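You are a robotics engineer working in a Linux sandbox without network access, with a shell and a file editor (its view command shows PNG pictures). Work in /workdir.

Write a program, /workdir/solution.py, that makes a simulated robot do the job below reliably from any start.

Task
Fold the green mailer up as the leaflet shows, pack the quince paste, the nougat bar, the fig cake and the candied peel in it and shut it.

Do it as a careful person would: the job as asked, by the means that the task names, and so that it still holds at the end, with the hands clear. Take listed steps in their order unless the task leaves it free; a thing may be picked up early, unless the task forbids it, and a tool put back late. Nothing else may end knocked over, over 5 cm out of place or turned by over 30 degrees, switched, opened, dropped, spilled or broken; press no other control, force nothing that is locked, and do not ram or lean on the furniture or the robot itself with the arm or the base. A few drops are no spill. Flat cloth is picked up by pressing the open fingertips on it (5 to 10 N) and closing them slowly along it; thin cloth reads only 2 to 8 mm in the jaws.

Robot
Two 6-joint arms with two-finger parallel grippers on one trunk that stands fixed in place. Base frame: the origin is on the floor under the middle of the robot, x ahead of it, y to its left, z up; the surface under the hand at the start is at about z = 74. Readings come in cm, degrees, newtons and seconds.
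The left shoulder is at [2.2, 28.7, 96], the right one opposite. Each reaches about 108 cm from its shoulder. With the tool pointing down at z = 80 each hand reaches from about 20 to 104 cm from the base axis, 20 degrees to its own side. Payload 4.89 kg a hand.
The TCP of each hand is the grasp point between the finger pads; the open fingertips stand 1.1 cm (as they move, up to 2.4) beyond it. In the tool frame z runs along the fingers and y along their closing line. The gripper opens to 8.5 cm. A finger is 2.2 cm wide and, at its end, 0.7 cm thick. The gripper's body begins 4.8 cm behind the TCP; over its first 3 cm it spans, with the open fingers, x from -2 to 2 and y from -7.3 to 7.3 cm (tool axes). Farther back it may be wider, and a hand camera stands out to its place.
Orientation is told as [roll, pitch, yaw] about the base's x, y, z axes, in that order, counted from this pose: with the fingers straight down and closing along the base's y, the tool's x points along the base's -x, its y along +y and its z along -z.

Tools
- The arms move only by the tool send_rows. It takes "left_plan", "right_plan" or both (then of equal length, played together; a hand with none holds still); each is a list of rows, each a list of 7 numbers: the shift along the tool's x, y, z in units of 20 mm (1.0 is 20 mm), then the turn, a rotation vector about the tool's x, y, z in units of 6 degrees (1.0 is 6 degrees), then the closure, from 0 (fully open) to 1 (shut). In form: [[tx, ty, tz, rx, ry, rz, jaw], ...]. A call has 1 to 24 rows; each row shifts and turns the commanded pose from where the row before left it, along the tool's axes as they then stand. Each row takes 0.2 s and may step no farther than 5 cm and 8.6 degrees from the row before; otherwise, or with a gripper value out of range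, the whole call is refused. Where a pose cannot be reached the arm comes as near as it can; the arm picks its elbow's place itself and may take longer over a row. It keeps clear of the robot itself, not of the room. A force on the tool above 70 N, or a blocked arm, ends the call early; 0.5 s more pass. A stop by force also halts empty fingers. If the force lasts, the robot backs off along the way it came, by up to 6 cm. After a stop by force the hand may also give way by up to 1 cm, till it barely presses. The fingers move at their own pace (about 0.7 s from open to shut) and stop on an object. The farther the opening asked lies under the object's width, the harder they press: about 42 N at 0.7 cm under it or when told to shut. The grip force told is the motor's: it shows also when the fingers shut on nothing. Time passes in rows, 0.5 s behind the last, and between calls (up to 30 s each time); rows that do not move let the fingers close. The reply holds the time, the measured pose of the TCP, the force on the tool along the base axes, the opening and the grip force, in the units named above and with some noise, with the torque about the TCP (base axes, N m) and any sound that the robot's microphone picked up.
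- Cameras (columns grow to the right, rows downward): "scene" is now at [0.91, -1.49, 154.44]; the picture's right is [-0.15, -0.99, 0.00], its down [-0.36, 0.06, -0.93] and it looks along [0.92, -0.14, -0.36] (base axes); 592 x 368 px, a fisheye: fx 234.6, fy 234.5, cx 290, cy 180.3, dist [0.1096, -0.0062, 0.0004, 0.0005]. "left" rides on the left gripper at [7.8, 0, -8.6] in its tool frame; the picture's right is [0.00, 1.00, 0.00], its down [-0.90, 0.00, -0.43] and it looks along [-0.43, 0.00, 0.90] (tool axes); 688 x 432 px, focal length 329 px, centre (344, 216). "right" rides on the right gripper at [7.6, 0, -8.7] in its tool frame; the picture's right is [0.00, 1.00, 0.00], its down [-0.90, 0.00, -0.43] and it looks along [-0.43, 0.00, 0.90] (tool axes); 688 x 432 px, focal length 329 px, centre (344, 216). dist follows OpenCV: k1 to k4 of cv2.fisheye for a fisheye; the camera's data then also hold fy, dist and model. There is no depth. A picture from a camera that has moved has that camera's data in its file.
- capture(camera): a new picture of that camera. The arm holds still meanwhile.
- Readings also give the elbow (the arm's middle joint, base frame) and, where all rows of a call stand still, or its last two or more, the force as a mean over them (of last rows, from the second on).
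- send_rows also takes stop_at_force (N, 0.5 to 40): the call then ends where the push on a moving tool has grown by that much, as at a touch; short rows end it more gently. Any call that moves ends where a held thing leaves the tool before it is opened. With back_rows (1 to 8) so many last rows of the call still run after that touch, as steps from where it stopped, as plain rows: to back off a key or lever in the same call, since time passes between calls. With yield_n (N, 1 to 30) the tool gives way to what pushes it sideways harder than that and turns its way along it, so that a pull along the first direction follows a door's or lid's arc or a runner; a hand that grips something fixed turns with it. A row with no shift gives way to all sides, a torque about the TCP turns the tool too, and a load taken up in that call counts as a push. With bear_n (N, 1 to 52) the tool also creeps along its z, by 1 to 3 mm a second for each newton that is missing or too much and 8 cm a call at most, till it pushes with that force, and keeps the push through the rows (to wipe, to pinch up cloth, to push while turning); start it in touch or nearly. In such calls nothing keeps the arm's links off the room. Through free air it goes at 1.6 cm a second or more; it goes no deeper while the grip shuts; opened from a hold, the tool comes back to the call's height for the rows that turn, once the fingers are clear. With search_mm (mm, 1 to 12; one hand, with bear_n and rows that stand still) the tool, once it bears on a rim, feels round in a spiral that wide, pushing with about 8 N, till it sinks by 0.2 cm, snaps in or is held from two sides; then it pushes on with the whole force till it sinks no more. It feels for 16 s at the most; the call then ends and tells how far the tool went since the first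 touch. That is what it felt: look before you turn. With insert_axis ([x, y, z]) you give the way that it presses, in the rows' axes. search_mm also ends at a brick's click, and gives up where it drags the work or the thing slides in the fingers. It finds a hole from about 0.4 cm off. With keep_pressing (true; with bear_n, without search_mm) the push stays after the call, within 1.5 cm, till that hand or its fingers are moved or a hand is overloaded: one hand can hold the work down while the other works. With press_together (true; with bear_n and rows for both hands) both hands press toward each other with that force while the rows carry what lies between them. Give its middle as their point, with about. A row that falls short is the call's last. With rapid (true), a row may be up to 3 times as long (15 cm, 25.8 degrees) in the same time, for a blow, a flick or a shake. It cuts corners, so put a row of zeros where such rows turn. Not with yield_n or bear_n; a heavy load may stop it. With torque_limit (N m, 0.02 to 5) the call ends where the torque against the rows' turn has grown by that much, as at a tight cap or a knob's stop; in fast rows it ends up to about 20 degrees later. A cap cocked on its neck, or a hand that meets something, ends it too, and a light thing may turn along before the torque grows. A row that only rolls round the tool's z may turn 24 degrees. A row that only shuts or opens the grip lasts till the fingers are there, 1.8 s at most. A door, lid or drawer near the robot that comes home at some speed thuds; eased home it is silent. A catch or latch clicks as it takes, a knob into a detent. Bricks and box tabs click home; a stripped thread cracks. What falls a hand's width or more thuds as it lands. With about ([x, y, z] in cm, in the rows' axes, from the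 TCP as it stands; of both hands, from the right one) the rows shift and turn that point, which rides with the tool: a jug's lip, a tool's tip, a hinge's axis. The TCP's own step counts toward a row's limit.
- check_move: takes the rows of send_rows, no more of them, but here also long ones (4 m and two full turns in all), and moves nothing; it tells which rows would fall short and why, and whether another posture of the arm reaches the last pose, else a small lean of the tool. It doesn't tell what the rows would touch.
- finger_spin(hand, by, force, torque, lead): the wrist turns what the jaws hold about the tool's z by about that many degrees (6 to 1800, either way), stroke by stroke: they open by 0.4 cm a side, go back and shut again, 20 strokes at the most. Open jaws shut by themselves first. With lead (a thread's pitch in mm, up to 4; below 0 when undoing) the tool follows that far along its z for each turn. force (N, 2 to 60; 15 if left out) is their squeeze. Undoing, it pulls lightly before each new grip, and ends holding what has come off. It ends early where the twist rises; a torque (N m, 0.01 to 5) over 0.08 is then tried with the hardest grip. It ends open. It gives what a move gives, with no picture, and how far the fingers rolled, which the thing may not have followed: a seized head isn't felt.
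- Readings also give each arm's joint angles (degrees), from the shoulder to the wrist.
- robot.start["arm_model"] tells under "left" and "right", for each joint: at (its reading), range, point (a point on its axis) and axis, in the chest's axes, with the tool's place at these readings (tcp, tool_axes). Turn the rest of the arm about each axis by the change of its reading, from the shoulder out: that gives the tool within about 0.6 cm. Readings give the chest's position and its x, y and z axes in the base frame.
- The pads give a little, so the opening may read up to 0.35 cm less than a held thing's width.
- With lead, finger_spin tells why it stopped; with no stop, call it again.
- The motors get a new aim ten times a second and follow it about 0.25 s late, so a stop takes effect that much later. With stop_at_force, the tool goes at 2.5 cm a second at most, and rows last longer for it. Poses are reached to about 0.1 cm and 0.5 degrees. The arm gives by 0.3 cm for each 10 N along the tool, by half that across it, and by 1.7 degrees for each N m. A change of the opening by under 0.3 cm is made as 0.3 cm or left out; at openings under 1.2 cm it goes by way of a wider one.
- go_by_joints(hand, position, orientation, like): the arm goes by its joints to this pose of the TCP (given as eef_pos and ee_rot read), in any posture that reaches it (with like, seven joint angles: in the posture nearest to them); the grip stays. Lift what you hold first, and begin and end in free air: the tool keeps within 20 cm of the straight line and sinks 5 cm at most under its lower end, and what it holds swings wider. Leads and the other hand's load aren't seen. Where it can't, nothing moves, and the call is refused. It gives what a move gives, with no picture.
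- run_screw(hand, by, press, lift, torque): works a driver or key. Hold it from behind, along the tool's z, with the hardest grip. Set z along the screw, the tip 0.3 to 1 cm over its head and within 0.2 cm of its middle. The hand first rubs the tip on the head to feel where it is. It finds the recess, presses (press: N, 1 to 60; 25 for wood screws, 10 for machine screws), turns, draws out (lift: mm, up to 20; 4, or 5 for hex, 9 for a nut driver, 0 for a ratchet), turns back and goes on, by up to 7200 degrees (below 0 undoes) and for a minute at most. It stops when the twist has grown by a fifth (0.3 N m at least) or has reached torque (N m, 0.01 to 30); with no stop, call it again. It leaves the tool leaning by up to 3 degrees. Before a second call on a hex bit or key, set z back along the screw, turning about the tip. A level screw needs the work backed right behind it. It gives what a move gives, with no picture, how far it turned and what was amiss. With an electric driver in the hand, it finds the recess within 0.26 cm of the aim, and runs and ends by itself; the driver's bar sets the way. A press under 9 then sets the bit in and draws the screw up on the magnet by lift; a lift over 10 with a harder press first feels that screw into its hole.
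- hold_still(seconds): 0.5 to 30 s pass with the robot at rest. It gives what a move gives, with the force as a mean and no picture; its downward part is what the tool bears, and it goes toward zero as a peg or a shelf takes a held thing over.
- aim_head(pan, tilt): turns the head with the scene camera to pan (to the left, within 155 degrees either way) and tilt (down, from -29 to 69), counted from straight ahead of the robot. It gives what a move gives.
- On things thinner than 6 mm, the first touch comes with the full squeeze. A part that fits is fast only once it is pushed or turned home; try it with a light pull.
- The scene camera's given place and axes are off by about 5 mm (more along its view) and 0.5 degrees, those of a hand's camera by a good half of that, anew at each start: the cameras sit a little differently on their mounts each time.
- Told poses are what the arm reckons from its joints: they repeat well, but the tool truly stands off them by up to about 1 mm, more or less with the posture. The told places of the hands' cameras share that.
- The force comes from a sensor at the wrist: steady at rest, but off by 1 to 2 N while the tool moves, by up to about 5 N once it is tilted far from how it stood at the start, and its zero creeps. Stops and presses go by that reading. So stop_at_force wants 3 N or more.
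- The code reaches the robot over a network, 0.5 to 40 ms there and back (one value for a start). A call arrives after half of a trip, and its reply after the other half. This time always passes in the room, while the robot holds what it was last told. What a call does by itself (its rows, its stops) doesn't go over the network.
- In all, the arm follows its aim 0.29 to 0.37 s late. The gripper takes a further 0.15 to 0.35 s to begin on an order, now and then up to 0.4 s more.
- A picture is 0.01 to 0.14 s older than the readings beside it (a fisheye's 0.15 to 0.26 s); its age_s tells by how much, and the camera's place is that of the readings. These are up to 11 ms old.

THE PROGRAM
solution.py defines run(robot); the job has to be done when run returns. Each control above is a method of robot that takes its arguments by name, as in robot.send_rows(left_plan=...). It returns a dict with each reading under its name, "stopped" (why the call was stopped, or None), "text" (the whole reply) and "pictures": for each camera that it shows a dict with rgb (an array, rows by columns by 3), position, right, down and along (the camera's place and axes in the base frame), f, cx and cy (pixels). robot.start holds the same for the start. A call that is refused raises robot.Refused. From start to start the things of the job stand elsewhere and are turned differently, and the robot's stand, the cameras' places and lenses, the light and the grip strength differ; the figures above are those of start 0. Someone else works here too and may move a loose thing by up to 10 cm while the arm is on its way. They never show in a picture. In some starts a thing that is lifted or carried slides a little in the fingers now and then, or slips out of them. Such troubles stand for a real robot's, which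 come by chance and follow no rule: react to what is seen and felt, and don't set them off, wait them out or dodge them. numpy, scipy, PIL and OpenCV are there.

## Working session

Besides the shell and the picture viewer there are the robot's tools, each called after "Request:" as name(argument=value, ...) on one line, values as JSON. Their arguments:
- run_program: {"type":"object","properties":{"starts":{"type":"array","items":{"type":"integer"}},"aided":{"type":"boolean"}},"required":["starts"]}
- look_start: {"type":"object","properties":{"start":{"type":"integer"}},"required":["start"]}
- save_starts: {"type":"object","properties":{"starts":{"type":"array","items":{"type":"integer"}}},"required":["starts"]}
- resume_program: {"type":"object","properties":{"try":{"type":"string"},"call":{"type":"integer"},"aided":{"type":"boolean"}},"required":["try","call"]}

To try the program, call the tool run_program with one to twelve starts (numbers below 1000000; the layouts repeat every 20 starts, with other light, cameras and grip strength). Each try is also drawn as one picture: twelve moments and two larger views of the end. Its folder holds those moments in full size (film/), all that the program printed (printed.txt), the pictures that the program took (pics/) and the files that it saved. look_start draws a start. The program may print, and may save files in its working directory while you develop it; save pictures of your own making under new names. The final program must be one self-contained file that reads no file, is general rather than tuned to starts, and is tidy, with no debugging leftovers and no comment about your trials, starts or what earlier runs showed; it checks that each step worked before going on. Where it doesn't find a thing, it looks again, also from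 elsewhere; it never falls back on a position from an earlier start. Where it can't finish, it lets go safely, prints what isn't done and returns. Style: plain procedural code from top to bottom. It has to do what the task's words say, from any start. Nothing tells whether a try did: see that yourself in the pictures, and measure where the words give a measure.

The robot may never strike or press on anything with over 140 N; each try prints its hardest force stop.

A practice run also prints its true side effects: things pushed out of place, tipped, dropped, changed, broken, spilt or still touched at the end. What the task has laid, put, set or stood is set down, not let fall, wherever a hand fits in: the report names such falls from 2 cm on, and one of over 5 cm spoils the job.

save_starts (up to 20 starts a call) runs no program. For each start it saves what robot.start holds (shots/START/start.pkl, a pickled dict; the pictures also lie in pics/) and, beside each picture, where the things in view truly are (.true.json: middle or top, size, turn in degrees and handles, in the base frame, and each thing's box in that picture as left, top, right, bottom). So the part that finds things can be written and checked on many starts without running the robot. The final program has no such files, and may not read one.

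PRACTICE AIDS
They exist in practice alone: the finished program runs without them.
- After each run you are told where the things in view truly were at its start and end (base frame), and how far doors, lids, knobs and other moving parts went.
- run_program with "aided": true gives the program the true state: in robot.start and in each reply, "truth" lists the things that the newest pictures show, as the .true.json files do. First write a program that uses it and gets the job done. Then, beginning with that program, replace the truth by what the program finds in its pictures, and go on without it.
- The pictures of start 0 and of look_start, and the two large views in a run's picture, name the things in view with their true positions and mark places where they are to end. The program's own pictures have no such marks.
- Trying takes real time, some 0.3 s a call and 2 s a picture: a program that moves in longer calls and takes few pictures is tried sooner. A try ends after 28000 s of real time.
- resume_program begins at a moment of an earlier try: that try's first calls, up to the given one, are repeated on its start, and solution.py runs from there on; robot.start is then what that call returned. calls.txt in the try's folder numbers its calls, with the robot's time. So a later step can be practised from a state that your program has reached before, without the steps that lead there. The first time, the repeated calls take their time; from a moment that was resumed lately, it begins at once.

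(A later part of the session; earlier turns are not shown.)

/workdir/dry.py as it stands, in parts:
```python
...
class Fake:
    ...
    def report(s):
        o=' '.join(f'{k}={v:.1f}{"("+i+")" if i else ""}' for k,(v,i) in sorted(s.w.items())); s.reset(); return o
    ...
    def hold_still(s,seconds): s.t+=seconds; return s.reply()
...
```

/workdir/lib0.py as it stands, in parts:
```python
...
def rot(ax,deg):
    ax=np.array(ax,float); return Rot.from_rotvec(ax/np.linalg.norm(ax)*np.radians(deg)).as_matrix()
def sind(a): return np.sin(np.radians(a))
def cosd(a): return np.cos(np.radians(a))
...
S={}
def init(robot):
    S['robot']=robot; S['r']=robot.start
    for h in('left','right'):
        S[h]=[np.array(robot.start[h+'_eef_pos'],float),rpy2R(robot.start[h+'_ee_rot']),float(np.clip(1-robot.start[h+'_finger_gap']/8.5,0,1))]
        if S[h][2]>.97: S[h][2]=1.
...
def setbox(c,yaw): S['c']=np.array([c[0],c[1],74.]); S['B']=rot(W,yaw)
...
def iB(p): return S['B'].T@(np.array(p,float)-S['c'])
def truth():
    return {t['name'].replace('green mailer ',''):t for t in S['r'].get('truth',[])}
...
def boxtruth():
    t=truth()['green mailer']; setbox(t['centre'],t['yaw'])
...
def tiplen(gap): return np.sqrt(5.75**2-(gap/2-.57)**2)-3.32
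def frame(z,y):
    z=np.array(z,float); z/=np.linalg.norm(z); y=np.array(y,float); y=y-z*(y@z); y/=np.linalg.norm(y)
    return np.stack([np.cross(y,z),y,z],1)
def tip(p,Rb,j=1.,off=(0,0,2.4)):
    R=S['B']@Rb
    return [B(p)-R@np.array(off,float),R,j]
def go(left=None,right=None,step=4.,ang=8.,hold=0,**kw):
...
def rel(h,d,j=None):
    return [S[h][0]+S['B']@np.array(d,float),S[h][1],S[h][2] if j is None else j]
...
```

```bash
cd /workdir; cp ops.py ops_old.py; cat > ops.py <<'E'
D=frame(-W,-U); DR=frame(-W,-V); DL=frame(-W,V)
def A(*a): return np.array(a,float)
def sup(R,n): return abs(n@R[:,0])*1.1+abs(n@R[:,1])*.7
def loc(): snap(); boxtruth()
def wait(t): S['r']=S['robot'].hold_still(seconds=t)
def Mx(s): return np.diag([s,1.,1.])
def mir(s,R): return Mx(s)@R@np.diag([1.,s,1.])
def T(s,p,R,j=1.,off=None):
    return tip(Mx(s)@np.array(p,float),mir(s,R),j,(0,0,tiplen(8.5*(1-j))) if off is None else off)
def hands(s): return ('right','left') if s>0 else ('left','right')
def J(g): return float(1-g/8.5)
def press(h,p,R,j=1.,deep=.6):
    gap=8.5*(1-j); off=(0,0,tiplen(gap))
    low=.75*(abs(R[2,0])*1.1+abs(R[2,1])*.7)+abs(R[2,1])*gap/2
    return [tip(A(*p,.3+low+z),R,j,off) for z in (6,.8,-deep)]
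def shift(c1,yaw1):
    c0=S['c'][:2].copy(); yaw0=np.degrees(np.arctan2(S['B'][1,0],S['B'][0,0]))
    P={'left':A(-15.6,7.0,-.08),'right':A(15.6,-7.0,-.08)}
    go(**{h:[tip(p+np.sign(p)*A(1,1,0)+z*W,D) for z in (6,1)] for h,p in P.items()},hold=1)
    go(**{h:[tip(p+np.sign(p)*A(1,1,0),D),tip(p,D)] for h,p in P.items()},step=.7); show('caged')
    w={h:[] for h in P}
    for t in np.linspace(0,1,5)[1:]:
        setbox(c0+t*(np.array(c1)-c0),yaw0+t*(yaw1-yaw0))
        for h in P: w[h].append(tip(P[h],D))
    go(**w,step=2,hold=1); show('moved')
    go(**{h:[tip(p+np.sign(p)*A(.6,.6,0)+z*W,D) for z in (0,8)] for h,p in P.items()})
RR=rot(U,25)@D; RF=rot(U,30)@D
def under(u,r,a,g,c,R=RF):
    return tip(A(u,-11.37+r-r*cosd(a),r*sind(a))+R@A(1.1+g,0,c),R)
def crease_back():
    RL=rot(U,-20)@rot(V,-35)@rot(W,-90)@D
    l=press('left',(-3,8.7),RL)
    go(left=l[:2],right=[under(3,17.02,0,1.2,-8),under(3,17.02,0,1.2,-2)],hold=1)
    go(left=l[2],right=[under(3,17.02,0,1.2,3.2),under(3,17.02,0,.55,3.6)],step=1,hold=1); show('hold')
    go(right=rel('right',[0,0,4]),step=.8)
    go(right=[under(3,17.02,a,0,2) for a in range(20,71,10)],step=2,hold=2); wait(4); show('up')
    go(right=[under(3,17.02,a,0,2) for a in range(60,19,-10)]+[under(3,17.02,10,1.5,0)],step=3)
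def front_wall():
    RL=rot(U,-33)@D
    l=press('left',(-1,1.6),RL,0,1.1)
    go(left=[rel('left',[0,0,6]),tip([-1,3.6,9],RL,0),tip([-1,3,6],RL,0)],right=[under(2.4,5.72,0,1.5,-2),under(2.4,5.72,0,1.2,3.2)],hold=1)
    go(left=l[1:],step=1,hold=1); show('hold')
    go(right=under(2.4,5.72,0,.55,3.6),step=.5)
    go(right=rel('right',[0,0,3.6]),step=.6)
    def at(a):
        R=rot(U,np.interp(a,(60,120),(30,35)))@D
        if a<=60: return under(2.4,5.72,a,0,1.8)
        n=A(0,-sind(a),-cosd(a)); d=A(0,-cosd(a),sind(a))
        return tip(A(2.4*(150-a)/90,-5.65,.15)+d*3.8+n*(.15+sup(R,n)),R)
    go(right=[at(a) for a in (30,45,60,75,90,105,120,135)],step=1); go(right=[at(145),at(152)],step=.3,hold=2)
    wait(6); show('held')
    go(right=[at(a) for a in (140,120,100,80,60)]+[tip([5.5,-14,10],RR)])
def back_wall(a0=33):
    RL=rot(V,-30)@rot(W,90)@D
    l=press('left',(-17.8,0),RL,0,.9)
    RS=rot(V,45)@D; RT=rot(V,10)@D
    v0=5.65+19.8*cosd(a0)
    go(left=[rel('left',[0,2,10]),tip([-17.8,0,12],RL,0)]+l[:2],right=[tip([16,-8,14],RS),tip([19,v0,12],RS),tip([15,v0,5],RS)],hold=1)
    go(left=l[2],right=tip([6,v0,5],RS),step=1.5,hold=1); show('hold')
    def at(a,r=19.6,R=RS,u=6):
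        n=A(0,sind(a),-cosd(a)); d=A(0,cosd(a),sind(a))
        return tip(A(u,5.65,.15)+d*r+n*(.15+sup(R,n)+3.4*max(0,cosd(a))),R)
    go(right=[at(a) for a in (a0,45,60,70,80,90,100,110,120,130)]+[at(139,17,RT,2)],hold=1)
    go(right=[at(145,12,RT,1),at(150,7,RT,1),at(154,5,RT,1)],step=1.5); go(right=at(160,4.8,RT,1),step=.3,hold=1)
    wait(6); show('held')
    go(right=[at(150,7,RT,1),at(143,12,RT,1),at(136,17,RT,2)]+[at(a) for a in (125,110,100,90,82)]+[tip([20,9,24],RS)])
    go(left=rel('left',[-3,0,10]),right=park(1))
def pinch(s,tilt=2,lift=0,j=1.,back=0):
    R=rot(U,tilt)@rot(V,-25)@DR
    p=A(-3.5,-5.65,.15+lift)+rot(U,tilt)@A(0,0,2.6)-back*R[:,2]
    return T(s,p,R,j,(0,0,2.4))
def park(s): return T(s,[24,-2,20],rot(V,15)@D,S[hands(s)[0]][2])
def grab_front(s):
    w,h=hands(s)
    go(**{h:[pinch(s,8,j=.5,back=12),pinch(s,j=.5,back=4),pinch(s,j=.5)]},hold=1)
    go(**{h:pinch(s)},hold=4); show('pinched')
def release_front(s):
    w,h=hands(s)
    go(**{h:pinch(s,j=.6)},hold=3)
    go(**{h:[pinch(s,j=.6,back=5),pinch(s,8,j=.6,back=12),park(-s)]})
def ear_path(s,f,R,angs,r=3.7):
    out=[]
    for a,w in angs:
        d=A(cosd(a),-f*sind(a),0); n=A(-sind(a),-f*cosd(a),0)
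        out.append(T(s,A(9.5,f*5.65,w)+d*r-n*(.15+sup(R,n)),R))
    return out
def ears(s):
    w,h=hands(s)
    R=rot(V,45)@D
    IN=[(a,2.6) for a in (-35,0,20,40,60,80,100)]; ON=[(120,2.2),(135,1.8),(150,1.4)]; OUT=[(a,1.6) for a in (120,100,80,60)]
    go(**{w:[T(s,[20,-11,10],R),T(s,[13,-11,3],R)]+ear_path(s,-1,R,IN+ON)},step=3,hold=2); wait(5); show('front ear')
    go(**{w:ear_path(s,-1,R,OUT)+[T(s,[17,-4,3],R)]},step=3)
    go(**{w:[T(s,[18.5,0,3],R),T(s,[18.5,11,2.6],R),T(s,[13.3,11,2.6],R)]+ear_path(s,1,R,IN+ON)},step=3,hold=2); wait(5); show('back ear')
    go(**{w:ear_path(s,1,R,OUT)+[T(s,[19,3,4],R),park(s)]},step=3)
def side_up(s):
    w,h=hands(s)
    R=rot(V,45)@D
    go(**{h:pinch(s,28,7),w:T(s,[27,1,3],R)},step=2,hold=1); show('lifted')
    go(**{w:T(s,[19.7,1,1.1],R)},step=2)
    go(**{h:pinch(s)},step=1.5,hold=1); show('propped')
    def at(a,r=10):
        d=A(cosd(a),0,sind(a)); n=A(-sind(a),0,cosd(a))
        return T(s,A(9.83,1-min(1,a/60),.15)+d*r-n*(.15+sup(R,n)),R)
    go(**{w:[at(a) for a in (20,30,45,60,75,90)]},step=2,hold=1); show('side up')
    go(**{w:[at(a) for a in (70,50,32)]+[T(s,[23,0,5],R)]},step=3)
def roll_pose(s,phi,al,g=None,r=3.3):
    Bp=A(9.83-.67*sind(phi/2),0,5.96+.67*cosd(phi/2))
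    P=Bp+r*A(-sind(phi),0,cosd(phi))+.15*A(cosd(phi),0,sind(phi))
    R=rot(V,al)@D; c=A(cosd(al),0,-sind(al))
    if phi<45: P=P+c*.7*(1-phi/45)
    if g is None: g=(9.98-P[0])/cosd(al)
    return T(s,P+c*g/2,R,J(g))
def jaw(s,w,g,al=0): return T(s,A(9.98,0,w)-A(cosd(al),0,-sind(al))*g/2,rot(V,al)@D,J(g))
def roll(s):
    w,h=hands(s)
    R=rot(V,45)@D
    go(**{w:T(s,[22,0,4.5],R,J(5.5))},hold=1)
    def at(a):
        return T(s,A(9.83,0,.15)+A(cosd(a),0,sind(a))*9.8+A(sind(a),0,-cosd(a))*.2+A(.707,0,-.707)*3.3,R,J(5.5))
    go(**{w:[at(a) for a in (45,60,75)]+[roll_pose(s,p,45,5.5) for p in (0,20)]},step=2,hold=1)
    go(**{w:[roll_pose(s,p,45,5.5) for p in (40,60,75,90)]},step=1.5,hold=1); show('90')
    for p,al in ((112,34),(135,22)):
        go(**{w:roll_pose(s,p,al)},step=1,ang=5,hold=2); show(f'{p}')
    go(**{w:[jaw(s,3.2,3.2,10),jaw(s,1.2,3.4,0)]},step=.7,ang=5,hold=2); show('deep')
    for z,g in((1.5,2.8),(1.9,2.3),(2.3,1.8),(2.7,1.3),(3.,1.)):
        go(**{w:jaw(s,z,g)},step=.2,hold=2)
    go(**{w:rel(w,[0,0,0],1.)},hold=3); show('shut')
    go(**{w:jaw(s,3,2)},hold=3)
    go(**{w:[jaw(s,8,2),T(s,[9.4,0,8.5],D),T(s,[9.4,0,6.8],D)]},step=1.5,hold=2); show('above')
    go(**{w:T(s,[9.4,0,5.],D)},step=.3,hold=2); show('seated')
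    go(**{w:[T(s,[9.4,0,12],D),park(s)]})
E
cat > solution.py <<'E'
exec(open('/workdir/lib0.py').read()); exec(open('/workdir/ops.py').read())
def run(robot):
    init(robot); loc(); show('start')
    grab_front(1); ears(1); release_front(1); loc(); show('r')
    grab_front(-1); ears(-1); side_up(-1); roll(-1); release_front(-1); loc(); show('l')
    grab_front(1); side_up(1); roll(1); release_front(1); loc(); show('done'); snap('left','right')
E
cat > d1.py <<'E'
exec(open('lib0.py').read()); exec(open('ops.py').read())
import dry,sys
F=dry.Fake()
def show(t=''): print(t,F.report())
def log(*a): pass
def snap(*a): pass
def loc(): pass
x=float(sys.argv[1]); F.edge=x-8.2
init(F); setbox((x,float(sys.argv[2])),-90)
go(left=park(-1),right=park(1)); F.report()
exec(sys.argv[3])
E
python d1.py 56 -8 "grab_front(1); ears(1); release_front(1);grab_front(-1); ears(-1); side_up(-1); roll(-1); release_front(-1);show()"
```

```text
pinched gap=18.9(cam-finger) lim=42.4(l2) sing=68.0(l) tab=9.4(lbody)
front ear gap=9.0(cam-finger) lim=22.7(r2) sing=45.3(r) tab=4.1(rbody)
back ear gap=10.5(cam-finger) lim=34.0(r2) sing=45.3(r) tab=4.1(rbody)
pinched gap=11.4(cam-finger) lim=30.8(r2) sing=45.5(r) tab=4.3(rbody)
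front ear gap=9.0(finger-cam) lim=25.7(l2) sing=45.0(l) tab=4.1(lbody)
back ear gap=10.5(finger-cam) lim=35.8(r2) sing=45.0(l) tab=4.1(lbody)
lifted gap=11.4(finger-cam) lim=21.4(r2) sing=45.0(l) tab=4.3(lbody)
propped gap=21.5(finger-cam) lim=21.4(r2) sing=45.0(l) tab=3.8(lbody)
side up gap=11.0(finger-cam) lim=35.8(r2) sing=45.0(l) tab=5.5(lbody)
90 gap=8.0(finger-cam) lim=35.8(r2) sing=45.0(l) tab=6.9(lbody)
112 gap=7.2(finger-cam) lim=35.8(r2) sing=49.8(l) tab=7.4(lbody)
135 gap=6.2(finger-cam) lim=35.8(r2) sing=61.3(l) tab=8.5(lbody)
deep gap=3.6(body-cam) lim=35.8(r2) sing=65.5(r) tab=9.4(rbody)
shut gap=3.7(body-cam) lim=35.8(r2) sing=65.5(r) tab=9.4(rbody)
above gap=3.3(finger-cam) lim=35.8(r2) sing=65.5(r) tab=9.4(rbody)
seated gap=3.8(finger-cam) lim=35.8(r2) sing=65.5(r) tab=9.4(rbody)
 gap=3.7(finger-cam) lim=30.8(r2) sing=65.2(r) tab=9.4(rbody)
```

Request:
resume_program(try="029_start2", call=30, aided=true)

```text
start 2: the program ran to its end; ended at 255 s after 72 calls; force stops 0; side effects: none; picture: runs/033_start2/film.png
truly, at the start (base frame, cm): green mailer middle [66.0, -10.1, 74.1], turned -91.0 degrees; quince paste middle [71.8, 21.7, 74.9], turned 14.0 degrees; green mailer inside top [66.4, -10.1, 74.3], turned -91.0 degrees; nougat bar middle [87.4, 9.5, 74.8], turned -157.0 degrees; fig cake middle [55.8, -45.0, 74.9], turned -163.0 degrees; candied peel middle [66.6, -39.1, 74.8], turned -16.0 degrees; green mailer left inner wall middle [66.3, 9.1, 74.1], turned to 0.0 degrees (shut 90.0, open 0.0); green mailer left wall top middle [66.3, 5.9, 74.1], turned to 0.0 degrees (shut 90.0, open 0.0); green mailer left outer wall middle [66.2, 2.7, 74.1], turned to -0.0 degrees (shut 90.0, open 0.0); green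 mailer left front ear middle [57.8, 2.0, 74.1], turned to -0.0 degrees (shut 90.0, open 0.0); green mailer left back ear middle [74.6, 1.8, 74.1], turned to 0.0 degrees (shut 90.0, open 0.0); green mailer front wall middle [57.5, -9.9, 74.1], turned to 0.0 degrees (shut 90.0, open 0.0); green mailer left lid wing middle [83.2, 0.5, 74.1], turned to 0.0 degrees (shut 90.0, open 0.0); green mailer back wall middle [74.6, -10.2, 74.1], turned to -0.0 degrees (shut 90.0, open 0.0); green mailer right inner wall middle [65.8, -29.2, 74.1], turned to 0.0 degrees (shut 90.0, open 0.0); green mailer right wall top middle [65.8, -26.0, 74.1], turned to 0.0 degrees (shut 90.0, open 0.0)
truly, at the end (base frame, cm): green mailer middle [56.3, -8.0, 74.1], turned -89.0 degrees; quince paste middle [71.8, 21.7, 74.9], turned 14.0 degrees; green mailer inside top [56.7, -8.0, 74.3], turned -89.0 degrees; nougat bar middle [87.4, 9.5, 74.8], turned -157.0 degrees; fig cake middle [55.8, -45.0, 74.9], turned -163.0 degrees; candied peel middle [66.6, -39.1, 74.8], turned -16.0 degrees; green mailer right lid wing middle [61.9, -18.8, 85.5], turned to 4.2 degrees (shut 90.0, open 0.0); green mailer left lid wing middle [61.7, 2.9, 85.5], turned to 0.0 degrees (shut 90.0, open 0.0); green mailer left wall top middle [56.2, 1.5, 80.0], turned to 89.0 degrees (shut 90.0, open 0.0); green mailer right wall top middle [56.5, -17.5, 79.9], turned to 90.6 degrees (shut 90.0, open 0.0); green mailer left outer wall middle [56.2, 1.8, 77.1], turned to 89.5 degrees (shut 90.0, open 0.0); green mailer right outer wall middle [56.5, -17.9, 77.1], turned to 89.5 degrees (shut 90.0, open 0.0); green mailer left front ear middle [53.0, 1.4, 77.0], turned to 89.5 degrees (shut 90.0, open 0.0); green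 mailer left inner wall middle [56.2, 1.1, 77.1], turned to 90.3 degrees (shut 90.0, open 0.0); green mailer right inner wall middle [56.5, -17.2, 77.1], turned to 88.7 degrees (shut 90.0, open 0.0); green mailer left back ear middle [59.4, 1.5, 77.0], turned to 89.5 degrees (shut 90.0, open 0.0)
truly, parts that move: green mailer left inner wall turns from 90 (shut) to 0 (open) degrees: 0 at the start, 0 to 109.9 on the way, 90.3 at the end; green mailer left wall top turns from 90 (shut) to 0 (open) degrees: 0 at the start, -0.5 to 98.6 on the way, 89 at the end; green mailer left outer wall turns from 90 (shut) to 0 (open) degrees: -0 at the start, -2.2 to 90.4 on the way, 89.5 at the end; green mailer left front ear turns from 90 (shut) to 0 (open) degrees: -0 at the start, -18.7 to 146.2 on the way, 89.5 at the end; green mailer left back ear turns from 90 (shut) to 0 (open) degrees: 0 at the start, -24.5 to 145.5 on the way, 89.5 at the end; green mailer front wall turns from 90 (shut) to 0 (open) degrees: 0 at the start, 0 to 90.3 on the way, 88.9 at the end; green mailer left lid wing turns from 90 (shut) to 0 (open) degrees: 0 at the start, 0 to 0 on the way, 0 at the end; green mailer back wall turns from 90 (shut) to 0 (open) degrees: -0 at the start, -0 to 92.2 on the way, 89 at the end
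```

```bash
cd /workdir; cat log.txt; rm log.txt
```

```text
[83] start |l -20.76 -0.18 9.76 F -0.3 -0.9 -0.4 g8.53 |r 24.02 -0.50 19.91 F 0.9 0.9 0.2 |M 56.3 -8.0 74.1 -89 0 | LBE=-24 LFE=-19 lid=7 TF=1
[88] pinched |l -3.55 -5.72 2.74 F -0.9 -1.3 -0.5 g0.29 |r 24.03 -0.52 19.93 F 0.6 0.3 0.2 |M 56.3 -8.0 74.2 -89 0 | BW=91 FW=88 RFE=-19
[99] front ear |l -3.55 -5.73 2.74 F -1.0 -1.6 -0.2 g0.32 |r 7.07 -2.70 1.39 F 0.9 1.7 0.1 | BW=89 RBE=-24 RFE=147
[111] back ear |l -3.58 -5.71 2.74 F -1.8 -0.2 0.0 g0.32 |r 7.08 2.60 1.41 F 1.2 -0.0 0.6 |M 56.3 -7.9 74.2 -88 0 | BW=90 LOW=1 RBE=144 RFE=86 RLW=5
[120] r |l -24.02 -2.02 20.06 F -0.5 -0.9 -0.2 g3.39 |r 23.97 -2.06 20.06 F 0.9 0.5 -0.5 |M 56.3 -8.0 74.1 -89 0 | RBE=84
[127] pinched |l -24.00 -2.00 20.04 F 0.1 -1.0 0.1 g3.39 |r 3.60 -5.74 2.68 F 1.0 0.5 0.4 g0.29 |M 56.3 -8.0 74.2 -89 0 | BW=87 lid=5
[137] front ear |l -7.02 -2.57 1.38 F -1.8 -1.1 0.2 |r 3.62 -5.76 2.68 F 1.8 0.4 0.3 g0.29 | LFE=146
[149] back ear |l -6.98 2.67 1.41 F -2.2 -1.9 0.8 |r 3.62 -5.73 2.69 F 1.8 0.9 0.0 g0.32 |M 56.3 -8.1 74.2 -90 0 | BW=89 LBE=145 LFE=85 LOW=0
[155] lifted |l -27.07 1.16 3.01 F -1.0 -1.6 0.2 |r 3.57 -6.86 9.41 F 1.2 1.1 -1.3 g0.29 |M 56.3 -8.0 81.1 -89 1 | BW=86 FW=61
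[159] propped |l -19.72 1.13 1.09 F -2.2 -2.0 -0.1 |r 3.54 -5.69 2.83 F 1.5 0.5 2.5 g0.32 |M 56.4 -8.2 74.2 -90 1 | FW=88 LBE=84 LIW=8 LOW=13 LWT=8
[162] side up |l -10.53 0.07 10.12 F -2.3 -1.1 0.2 |r 3.56 -5.71 2.74 F 0.5 -0.4 1.3 g0.29 |M 56.3 -8.1 74.2 -89 0 | BW=86 LBE=89 LFE=89 LIW=5 LOW=84 LWT=6
[170] 90 |l -8.00 0.06 4.70 F -0.9 -1.1 2.3 g5.51 |r 3.57 -5.71 2.74 F 1.6 -0.2 1.2 g0.32 |M 56.4 -8.1 74.2 -90 0 | LBE=90 LFE=90 LIW=12 LOW=90 LWT=68
[171] 112 |l -8.02 0.08 3.99 F -1.3 -1.2 1.7 g4.67 |r 3.56 -5.71 2.74 F 1.4 0.1 1.1 g0.29 | LIW=10 LWT=91
[173] 135 |l -8.32 0.14 3.54 F 0.5 -1.1 2.6 g3.51 |r 3.57 -5.71 2.74 F 1.6 0.7 0.8 g0.32 | LIW=26 LWT=99
[175] deep |l -8.26 0.04 1.24 F 0.4 -0.7 1.2 g3.25 |r 3.54 -5.70 2.72 F 0.2 1.0 0.9 g0.29 |M 56.4 -8.1 74.2 -89 0 | LIW=54 LOW=90
[186] shut |l -9.49 0.03 2.84 F 1.6 -0.4 -4.7 g0.96 |r 3.58 -5.67 2.85 F -0.9 1.3 4.0 g0.29 |M 56.4 -7.9 74.7 -89 3 | BW=85 FW=90 LIW=110 LWT=70 ROW=2
[190] above |l -9.36 0.12 6.81 F 0.0 0.1 -0.3 |r 3.61 -5.75 2.78 F 1.0 1.5 3.3 g0.32 |M 56.3 -8.0 74.3 -89 1 | FW=88 LIW=100 LWT=79
  !! heard: click, click
[193] seated |l -9.27 0.10 5.97 F -0.2 -5.1 22.0 |r 3.61 -5.75 2.71 F 1.2 2.0 -0.4 g0.29 |M 56.3 -8.1 74.1 -89 0 | LIW=90 LOW=90 LWT=90 lid=5 ROW=1
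[200] l |l -23.97 -1.93 19.99 F -0.3 -1.2 -0.2 |r 23.99 -2.03 20.09 F -0.1 0.5 0.1 g3.39 |M 56.3 -8.0 74.1 -89 0 | LOW=90 LWT=89
[206] pinched |l -3.45 -5.69 2.69 F -0.9 -1.2 -0.4 g0.29 |r 23.98 -2.03 20.10 F -0.2 0.8 0.1 g3.39 |M 56.3 -8.0 74.2 -89 0 | BW=88
[209] lifted |l -3.51 -6.79 9.44 F 1.7 0.6 -2.2 g0.29 |r 27.12 0.92 3.06 F 0.5 0.8 0.3 |M 55.8 -8.0 83.6 -89 26 |
[213] propped |l -3.41 -5.62 2.78 F -1.3 -1.6 1.4 g0.29 |r 19.79 0.99 1.12 F 1.0 1.2 -0.8 |M 56.4 -8.0 74.2 -89 0 | RIW=7 ROW=14 RWT=7
[216] side up |l -3.45 -5.63 2.78 F -1.6 -1.0 1.7 g0.29 |r 10.53 -0.01 10.17 F 1.6 0.8 0.1 |M 56.4 -8.0 74.3 -89 1 | FW=89 RBE=89 RIW=5 ROW=84 RWT=6
[224] 90 |l -3.47 -5.63 2.76 F -2.7 -1.1 0.9 g0.32 |r 8.03 0.02 4.68 F 0.3 1.0 2.2 g5.51 |M 56.4 -7.9 74.2 -89 1 | RBE=90 RIW=11 ROW=90 RWT=71
[226] 112 |l -3.56 -5.59 2.73 F -4.9 -2.0 0.3 g0.32 |r 8.24 0.10 4.05 F 4.3 2.0 1.0 g4.73 |M 56.5 -7.8 74.3 -87 1 | RBE=89 RIW=12 RLW=8 ROW=87 RWT=96
[228] 135 |l -3.47 -5.58 2.70 F -1.2 -0.3 -0.7 g0.32 |r 8.41 0.00 3.40 F 0.8 0.2 3.1 g3.57 |M 56.4 -7.9 74.1 -88 0 | FW=88 RIW=38 RLW=4 ROW=88 RWT=92
[230] deep |l -3.46 -5.60 2.69 F -1.7 -2.2 0.2 g0.29 |r 8.37 0.04 1.23 F 1.4 -0.0 3.0 g3.31 |M 56.4 -8.0 74.2 -89 0 | RIW=55 ROW=89 RWT=98
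[241] shut |l -3.45 -5.55 2.95 F -1.7 -0.9 6.0 g0.29 |r 9.57 0.03 2.81 F 0.4 0.3 -6.7 g0.96 |M 56.5 -8.2 74.8 -89 3 | FW=89 RIW=110 RLW=4 ROW=90 RWT=70
[245] above |l -3.51 -5.61 2.81 F -0.2 0.2 3.6 g0.29 |r 9.40 0.01 6.77 F 0.5 0.3 0.8 |M 56.4 -8.1 74.5 -89 2 | RIW=101 RLW=4 RWT=78
  !! heard: click, click
[247] seated |l -3.50 -5.66 2.66 F -1.9 0.3 -1.9 g0.32 |r 9.31 0.09 6.05 F -0.2 -2.9 25.9 |M 56.3 -8.0 74.1 -89 0 | FW=88 RBE=90 RIW=89 RWT=92
[255] done |l -23.97 -1.90 19.96 F -0.2 -0.9 -0.4 g3.39 |r 23.88 -2.06 20.08 F -0.1 0.6 0.0 | RWT=91
```

```bash
cd /workdir; tail -5 runs/033_start2/calls.txt; cat >> ops.py <<'E'
SIZE={'quince paste':(6.2,4.,1.8),'nougat bar':(7.,3.4,1.7),'fig cake':(5.6,4.2,1.8),'candied peel':(6.4,3.8,1.7)}
def pack(name,s,v,be):
    w,h=hands(s); snap(); t=truth()[name]; L,Wd,H=SIZE[name]
    yaw=(t['yaw']+90+90)%180-90
    Rg=rot(U,be)@D; Ri=rot(W,yaw-90); g=L-.5
    p=np.array(t['centre']); p[2]=74+H-.75
    def at(z,gap): return [p+z*W-Ri@Rg[:,2]*tiplen(g),Ri@Rg,J(gap)]
    go(**{w:[rel(w,[0,0,2],0),at(12,8.5),at(2,8.5)]},hold=1); go(**{w:at(0,8.5)},step=1,hold=1)
    go(**{w:at(0,g)},hold=4); show('grip'); log(S['r'][w+'_finger_force'])
    go(**{w:at(10,g)},step=2)
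    Rt=rot(V,-8)
    def to(z,gap): return T(s,A(7.05-L/2,v,.3+z+L/2*sind(8))+Rt@A(0,0,H-.75),Rt@Rg,J(gap),(0,0,tiplen(g)))
    go(**{w:[to(9,g),to(5,g)]},hold=1); go(**{w:to(.1,g)},step=1,hold=2); show('down'); snap(w)
    go(**{w:to(.1,L+.4)},hold=4); show('open')
    q=to(.1,L+.4); q[0]=q[0]+S['B']@Mx(s)@Rt@A(0,0,7)
    go(**{w:[q,to(12,L+.4),park(s)]},step=2)
E
cat > solution.py <<'E'
exec(open('/workdir/lib0.py').read()); exec(open('/workdir/ops.py').read())
def run(robot):
    init(robot); loc(); show('start')
    pack('quince paste',-1,2.6,25); pack('candied peel',1,2.7,25); pack('fig cake',1,-1.9,10); pack('nougat bar',-1,-1.9,10)
    go(right=T(1,[0,-6,16],rot(U,10)@D,0)); snap('right'); go(right=park(1)); loc()
    for n in SIZE: t=truth().get(n); log(n,t and (iB(t['centre']),t['yaw'],t['tilt']))
E
```

```text
98 251.6 s send_rows
99 255.2 s send_rows
100 255.3 s capture
101 255.3 s capture
102 255.4 s capture
```

Request:
resume_program(try="033_start2", call=99, aided=true)

```text
start 2: the program ran to its end; ended at 344 s after 45 calls; force stops 0; side effects: gift box on the floor; picture: runs/034_start2/film.png
truly, at the start (base frame, cm): green mailer middle [66.0, -10.1, 74.1], turned -91.0 degrees; quince paste middle [71.8, 21.7, 74.9], turned 14.0 degrees; green mailer inside top [66.4, -10.1, 74.3], turned -91.0 degrees; nougat bar middle [87.4, 9.5, 74.8], turned -157.0 degrees; fig cake middle [55.8, -45.0, 74.9], turned -163.0 degrees; candied peel middle [66.6, -39.1, 74.8], turned -16.0 degrees; green mailer left inner wall middle [66.3, 9.1, 74.1], turned to 0.0 degrees (shut 90.0, open 0.0); green mailer left wall top middle [66.3, 5.9, 74.1], turned to 0.0 degrees (shut 90.0, open 0.0); green mailer left outer wall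 middle [66.2, 2.7, 74.1], turned to -0.0 degrees (shut 90.0, open 0.0); green mailer left front ear middle [57.8, 2.0, 74.1], turned to -0.0 degrees (shut 90.0, open 0.0); green mailer left back ear middle [74.6, 1.8, 74.1], turned to 0.0 degrees (shut 90.0, open 0.0); green mailer front wall middle [57.5, -9.9, 74.1], turned to 0.0 degrees (shut 90.0, open 0.0); green mailer left lid wing middle [83.2, 0.5, 74.1], turned to 0.0 degrees (shut 90.0, open 0.0); green mailer back wall middle [74.6, -10.2, 74.1], turned to -0.0 degrees (shut 90.0, open 0.0); green mailer right inner wall middle [65.8, -29.2, 74.1], turned to 0.0 degrees (shut 90.0, open 0.0); green mailer right wall top middle [65.8, -26.0, 74.1], turned to 0.0 degrees (shut 90.0, open 0.0)
truly, at the end (base frame, cm): green mailer middle [44.8, 8.3, 6.9], turned -75.0 degrees; quince paste middle [63.1, 6.1, 74.9], turned 40.0 degrees; green mailer inside top [44.6, 8.3, 7.3], turned -75.0 degrees; nougat bar middle [54.2, -4.6, 74.8], turned -89.0 degrees; fig cake middle [54.1, -12.1, 74.9], turned -97.0 degrees; candied peel middle [59.1, -11.7, 74.8], turned -87.0 degrees
truly, parts that move: green mailer left inner wall turns from 90 (shut) to 0 (open) degrees: 0 at the start, 0 to 109.9 on the way, 88.9 at the end; green mailer left wall top turns from 90 (shut) to 0 (open) degrees: 0 at the start, -0.5 to 98.6 on the way, 90.4 at the end; green mailer left outer wall turns from 90 (shut) to 0 (open) degrees: -0 at the start, -2.2 to 90.4 on the way, 89.5 at the end; green mailer left front ear turns from 90 (shut) to 0 (open) degrees: -0 at the start, -18.7 to 146.2 on the way, 89.5 at the end; green mailer left back ear turns from 90 (shut) to 0 (open) degrees: 0 at the start, -24.5 to 145.5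 on the way, 89.5 at the end; green mailer front wall turns from 90 (shut) to 0 (open) degrees: 0 at the start, 0 to 90.3 on the way, 89.4 at the end; green mailer left lid wing turns from 90 (shut) to 0 (open) degrees: 0 at the start, -4.8 to 1.5 on the way, -1.2 at the end; green mailer back wall turns from 90 (shut) to 0 (open) degrees: -0 at the start, -0 to 92.2 on the way, 90.7 at the end
```

```bash
cd /workdir; cat log.txt; rm log.txt; python mont.py s=.7 c=3 _left _right
```

```text
[255] start |l -23.97 -1.91 19.95 F -0.2 -0.9 -0.4 g3.39 |r 23.88 -2.07 20.06 F -0.1 0.6 0.0 |M 56.3 -8.0 74.1 -89 0 | LBE=90 LFE=90 LIW=90 LOW=90 LWT=89 RIW=89 RLW=4 ROW=90 RWT=91
[263] grip |l -29.44 16.02 1.23 F -0.1 -0.4 0.8 g6.09 |r 23.89 -2.08 20.05 F 0.6 0.6 0.2 | RBE=90
8.9
[270] down |l -3.46 2.63 2.98 F 1.6 0.5 18.5 g6.12 |r 23.88 -2.11 20.08 F 0.4 0.5 -0.5 |M 54.3 -19.9 74.1 -95 0 | BW=90 LLW=2 LOW=90
[273] open |l -3.51 2.57 3.10 F 2.3 0.9 -1.4 g6.64 |r 23.89 -2.08 20.05 F 0.5 0.5 -0.2 | LOW=90
[284] grip |l -23.83 -1.98 20.11 F -0.1 -0.3 -0.5 g6.64 |r 31.44 9.75 1.08 F 0.5 0.4 0.3 g6.41 | FW=89 lid=6
17.8
[291] down |l -23.93 -2.03 20.15 F -0.4 -0.8 -0.5 g6.64 |r 3.64 2.60 3.26 F 2.3 -1.7 36.5 g6.41 |M 49.6 -0.7 76.8 -105 28 | LLW=-5 LWT=90 lid=56 RIW=85 RLW=0 RWT=95
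[294] open |l -23.93 -2.02 20.14 F -0.3 -0.5 -0.5 g6.64 |r 3.65 2.49 3.26 F 2.5 -2.8 33.9 g6.79 |M 49.3 -0.7 76.7 -104 27 |
[305] grip |l -23.95 -1.95 20.09 F -0.4 -0.6 -0.7 g6.64 |r 37.01 -1.16 1.22 F 0.5 0.2 2.1 g5.48 |M 49.9 -0.7 74.1 -96 0 | LIW=89 LLW=-1 lid=28 RLW=5 TF=1
7.6
[312] down |l -23.95 -1.97 20.11 F -0.2 -0.5 -0.1 g6.64 |r 3.99 -1.75 2.57 F 2.7 -0.9 17.5 g5.48 |M 48.0 0.4 74.3 -101 2 | BW=91 lid=31 RLW=8 RWT=94
[316] open |l -23.95 -1.95 20.09 F -0.3 -0.5 -0.1 g6.64 |r 3.98 -1.82 2.80 F 0.8 0.2 0.5 g6.0 |M 48.0 0.3 74.1 -100 0 | lid=30
[327] grip |l -16.83 31.38 1.10 F 0.6 0.1 0.8 g6.87 |r 23.97 -1.98 19.95 F -0.0 -0.1 0.5 g6.03 |
8.0
  !! heard: thud, thud
[334] down |l -3.24 -1.87 2.04 F 1.4 0.9 -0.8 g6.84 |r 23.97 -1.98 19.95 F 0.3 0.1 0.2 g6.03 |M 44.8 8.3 6.9 -75 103 |
[336] open |l -3.22 -1.90 2.20 F 1.2 0.9 -0.4 g7.39 |r 23.97 -1.98 19.95 F 0.5 0.4 0.2 g6.03 |
quince paste (array([ 6.86, 17.11,  0.9 ]), 40.0, 0)
nougat bar (array([14.89,  5.74,  0.8 ]), -89.0, 0)
fig cake (array([22.11,  3.7 ,  0.9 ]), -97.0, 0)
candied peel (array([23.02,  8.64,  0.8 ]), -87.0, 0)
/workdir/runs/034_start2 ['132_scene', '133_scene', '141_left', '144_scene', '151_right', '155_scene', '162_right', '166_scene', '173_left', '178_right', '180_scene']
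```

```bash
cd /workdir; python - <<'E'
s=open('ops.py').read()
s=s.replace("go(**{w:[to(9,g),to(5,g)]},hold=1);","via=to(9,g); via[0]=via[0]+S['B']@A(s*18,-2-v,0); go(**{w:[via,to(9,g),to(5,g)]},hold=1);")
s=s.replace("go(**{w:[rel(w,[0,0,2],0),at(12,8.5),at(2,8.5)]},hold=1)","go(**{w:[T(s,[27,-2,22],D,0),at(22,8.5),at(2,8.5)]},hold=1)")
s=s.replace("go(**{w:at(10,g)},step=2)","go(**{w:[at(10,g),[B([s*28,-2,11]),at(10,g)[1],J(g)]]},step=2)")
open('ops.py','w').write(s)
E
```

```text
(no output)
```

Request:
resume_program(try="033_start2", call=99, aided=true)

```text
start 2: the program ran to its end; ended at 357 s after 45 calls; force stops 0; side effects: none; picture: runs/035_start2/film.png
truly, at the start (base frame, cm): green mailer middle [66.0, -10.1, 74.1], turned -91.0 degrees; quince paste middle [71.8, 21.7, 74.9], turned 14.0 degrees; green mailer inside top [66.4, -10.1, 74.3], turned -91.0 degrees; nougat bar middle [87.4, 9.5, 74.8], turned -157.0 degrees; fig cake middle [55.8, -45.0, 74.9], turned -163.0 degrees; candied peel middle [66.6, -39.1, 74.8], turned -16.0 degrees; green mailer left inner wall middle [66.3, 9.1, 74.1], turned to 0.0 degrees (shut 90.0, open 0.0); green mailer left wall top middle [66.3, 5.9, 74.1], turned to 0.0 degrees (shut 90.0, open 0.0); green mailer left outer wall middle [66.2, 2.7, 74.1], turned to -0.0 degrees (shut 90.0, open 0.0); green mailer left front ear middle [57.8, 2.0, 74.1], turned to -0.0 degrees (shut 90.0, open 0.0); green mailer left back ear middle [74.6, 1.8, 74.1], turned to 0.0 degrees (shut 90.0, open 0.0); green mailer front wall middle [57.5, -9.9, 74.1], turned to 0.0 degrees (shut 90.0, open 0.0); green mailer left lid wing middle [83.2, 0.5, 74.1], turned to 0.0 degrees (shut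 90.0, open 0.0); green mailer back wall middle [74.6, -10.2, 74.1], turned to -0.0 degrees (shut 90.0, open 0.0); green mailer right inner wall middle [65.8, -29.2, 74.1], turned to 0.0 degrees (shut 90.0, open 0.0); green mailer right wall top middle [65.8, -26.0, 74.1], turned to 0.0 degrees (shut 90.0, open 0.0)
truly, at the end (base frame, cm): green mailer middle [56.3, -8.0, 74.1], turned -89.0 degrees; quince paste middle [58.7, -3.9, 75.2], turned 91.0 degrees; green mailer inside top [56.7, -8.0, 74.3], turned -89.0 degrees; nougat bar middle [54.1, -4.7, 75.1], turned -89.0 degrees; fig cake middle [54.5, -12.6, 75.2], turned -88.0 degrees; candied peel middle [59.3, -11.9, 75.1], turned -89.0 degrees; green mailer right lid wing middle [61.8, -18.7, 85.5], turned to 4.2 degrees (shut 90.0, open 0.0); green mailer left lid wing middle [61.6, 3.0, 85.5], turned to 0.0 degrees (shut 90.0, open 0.0); green mailer right wall top middle [56.5, -17.5, 79.9], turned to 90.6 degrees (shut 90.0, open 0.0); green mailer left wall top middle [56.2, 1.6, 80.0], turned to 89.0 degrees (shut 90.0, open 0.0); green mailer right outer wall middle [56.5, -17.8, 77.1], turned to 89.5 degrees (shut 90.0, open 0.0); green mailer left outer wall middle [56.2, 1.9, 77.1], turned to 89.5 degrees (shut 90.0, open 0.0); green mailer left front ear middle [53.0, 1.5, 76.9], turned to 89.5 degrees (shut 90.0, open 0.0); green mailer right inner wall middle [56.5, -17.1, 77.1], turned to 88.7 degrees (shut 90.0, open 0.0); green mailer left inner wall middle [56.2, 1.2, 77.1], turned to 90.3 degrees (shut 90.0, open 0.0); green mailer left back ear middle [59.4, 1.6, 76.9], turned to 89.5 degrees (shut 90.0, open 0.0)
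truly, parts that move: green mailer left inner wall turns from 90 (shut) to 0 (open) degrees: 0 at the start, 0 to 90.3 on the way, 90.3 at the end; green mailer left wall top turns from 90 (shut) to 0 (open) degrees: 0 at the start, 0 to 89 on the way, 89 at the end; green mailer left outer wall turns from 90 (shut) to 0 (open) degrees: -0 at the start, -0 to 89.5 on the way, 89.5 at the end; green mailer left front ear turns from 90 (shut) to 0 (open) degrees: -0 at the start, -0 to 89.5 on the way, 89.5 at the end; green mailer left back ear turns from 90 (shut) to 0 (open) degrees: 0 at the start, 0 to 89.5 on the way, 89.5 at the end; green mailer front wall turns from 90 (shut) to 0 (open) degrees: 0 at the start, 0 to 89.3 on the way, 89.3 at the end; green mailer left lid wing turns from 90 (shut) to 0 (open) degrees: 0 at the start, 0 to 0 on the way, 0 at the end; green mailer back wall turns from 90 (shut) to 0 (open) degrees: -0 at the start, -0 to 89.2 on the way, 89.2 at the end
```

```bash
cd /workdir; cat log.txt; rm log.txt; python mont.py s=.7 c=3 _left _right
```

```text
[255] start |l -23.97 -1.91 19.95 F -0.2 -0.9 -0.4 g3.39 |r 23.88 -2.07 20.06 F -0.1 0.6 0.0 |M 56.3 -8.0 74.1 -89 0 | LBE=90 LFE=90 LIW=90 LOW=90 LWT=89 RIW=89 RLW=4 ROW=90 RWT=91
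[263] grip |l -29.46 16.00 1.16 F -0.8 -0.4 0.9 g6.09 |r 23.89 -2.07 20.05 F 0.1 0.6 0.2 |
9.0
[273] down |l -3.68 2.54 1.97 F 2.9 0.9 -1.8 g6.09 |r 23.89 -2.08 20.05 F 0.1 0.8 0.2 | BW=89 FW=89 lid=3
[276] open |l -3.65 2.47 2.10 F 2.8 1.1 -1.2 g6.64 |r 23.89 -2.08 20.05 F 0.1 0.7 0.1 |
[288] grip |l -23.86 -1.99 20.09 F 0.1 -0.6 -0.5 g6.64 |r 31.45 9.71 1.01 F 0.7 0.5 1.0 g6.41 |
18.0
[297] down |l -23.86 -1.99 20.09 F -0.3 -0.8 -0.4 g6.64 |r 3.81 2.71 1.81 F 1.7 0.5 0.4 g6.41 |
[299] open |l -23.86 -1.99 20.09 F -0.2 -0.7 -0.3 g6.64 |r 3.80 2.67 1.90 F 1.5 -0.2 0.5 g6.79 |
[312] grip |l -23.86 -1.99 20.09 F 0.3 -0.6 -0.6 g6.64 |r 37.07 -1.20 1.15 F 0.4 -0.5 2.4 g5.48 |
8.5
[321] down |l -23.86 -1.99 20.09 F -0.4 -0.6 -0.4 g6.64 |r 4.18 -1.84 1.82 F 0.9 0.5 1.1 g5.48 |
[323] open |l -23.86 -1.99 20.09 F -0.4 -0.6 -0.4 g6.64 |r 4.16 -1.89 1.87 F 0.3 0.1 1.2 g6.03 | RFE=90
[334] grip |l -16.77 31.39 1.08 F -0.2 0.0 1.1 g6.87 |r 24.07 -2.02 19.93 F 0.4 0.4 0.2 g6.03 |
7.9
[346] down |l -3.15 -1.92 2.01 F 0.3 0.5 1.3 g6.84 |r 24.07 -2.02 19.93 F 0.1 0.4 0.0 g6.03 |
[348] open |l -3.15 -1.97 2.06 F 1.0 0.3 0.7 g7.39 |r 24.07 -2.02 19.93 F -0.1 0.5 0.0 g6.03 |
quince paste (array([-4.06,  2.47,  1.2 ]), 91.0, 0)
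nougat bar (array([-3.34, -2.14,  1.1 ]), -89.0, 0)
fig cake (array([ 4.57, -1.88,  1.2 ]), -88.0, 0)
candied peel (array([3.95, 2.93, 1.1 ]), -89.0, 0)
/workdir/runs/035_start2 ['133_scene', '134_scene', '142_left', '145_scene', '153_right', '156_scene', '164_right', '167_scene', '175_left', '179_right', '181_scene']
```

View /workdir/pics/a.png

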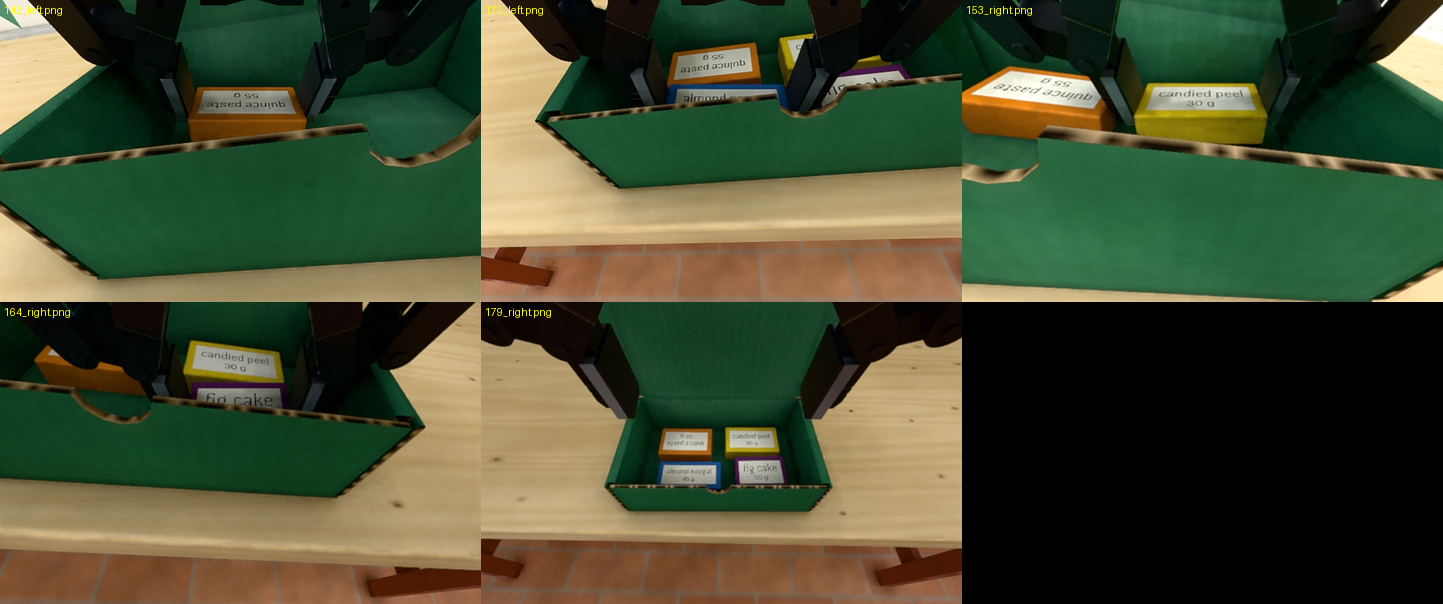

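```bash
cd /workdir; tail -2 runs/035_start2/calls.txt; cat >> ops.py <<'E'
def lidpinch(s,j=1.,back=0):
    R=rot(V,-6)@DL
    return T(s,A(-2,5.6,15.6)-back*R[:,2],R,j,(0,0,2.4))
def grab_lid(s):
    w,h=hands(s)
    go(**{h:[T(s,[-18,3,28],rot(W,-45)@D,0),lidpinch(s,0,11),lidpinch(s,0,.5)]},hold=1)
    go(**{h:lidpinch(s)},hold=5); show('lid pinched')
def release_lid(s):
    w,h=hands(s)
    go(**{h:lidpinch(s,.3)},hold=3)
    go(**{h:[lidpinch(s,.3,11),T(s,[-20,0,28],rot(W,-45)@D,.3),park(-s)]})
def wing_path(s,R,angs,r=4.0):
    out=[]
    for a,w in angs:
        d=A(cosd(a),-sind(a),0); n=A(-sind(a),-cosd(a),0)
        out.append(T(s,A(8.7,5.6,w)+d*r-n*(.15+sup(R,n)),R))
    return out
def wing(s):
    w,h=hands(s)
    R=rot(V,50)@D
    go(**{w:[T(s,[22,-2,15],R),T(s,[19,10,13],R)]+wing_path(s,R,[(-35,12.6)])},step=3)
    for a,z in ((20,12.6),(45,12.6),(70,12.6),(95,12.6),(120,12.2),(140,11.8),(155,11.5)):
        go(**{w:wing_path(s,R,[(a,z)])},step=1,hold=2); snap(); show(f'wing {a}')
    wait(6); show('held'); snap(w)
    go(**{w:wing_path(s,R,[(a,11.8) for a in (130,110,90,70)])+[T(s,[18,1,13],R),park(s)]},step=2); snap(); show('back')
E
cat > solution.py <<'E'
exec(open('/workdir/lib0.py').read()); exec(open('/workdir/ops.py').read())
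def run(robot):
    init(robot); loc(); show('start')
    grab_lid(1); wing(1); release_lid(1); loc(); show('r')
    grab_lid(-1); wing(-1); release_lid(-1); loc(); show('l')
E
python d1.py 56 -8 "grab_lid(1); wing(1); release_lid(1);grab_lid(-1); wing(-1); release_lid(-1);show()" | tail -12
```

```text
143 356.6 s send_rows
144 356.7 s capture
back gap=8.4(finger-finger) lim=44.3(r2) sing=40.6(r) tab=13.7(rbody)
lid pinched gap=17.1(finger-block) lim=48.4(r2) sing=75.1(l) tab=23.6(lbody)
wing 20 gap=11.9(finger-block) lim=40.2(l2) sing=40.0(l) tab=14.5(lbody)
wing 45 gap=13.0(finger-block) lim=51.2(l2) sing=40.1(l) tab=14.5(lbody)
wing 70 gap=11.6(finger-block) lim=49.5(l2) sing=40.2(l) tab=14.5(lbody)
wing 95 gap=9.8(finger-block) lim=49.6(l2) sing=40.4(l) tab=14.5(lbody)
wing 120 gap=8.7(finger-block) lim=50.2(l2) sing=40.7(l) tab=14.1(lbody)
wing 140 gap=7.8(finger-finger) lim=51.4(l2) sing=41.0(l) tab=13.7(lbody)
wing 155 gap=7.0(finger-finger) lim=52.9(l2) sing=41.2(l) tab=13.4(lbody)
held 
back gap=8.4(finger-finger) lim=44.8(l2) sing=40.0(l) tab=13.7(lbody)
 gap=18.3(finger-block) lim=47.9(r2) sing=75.1(l) tab=23.6(rbody)
```

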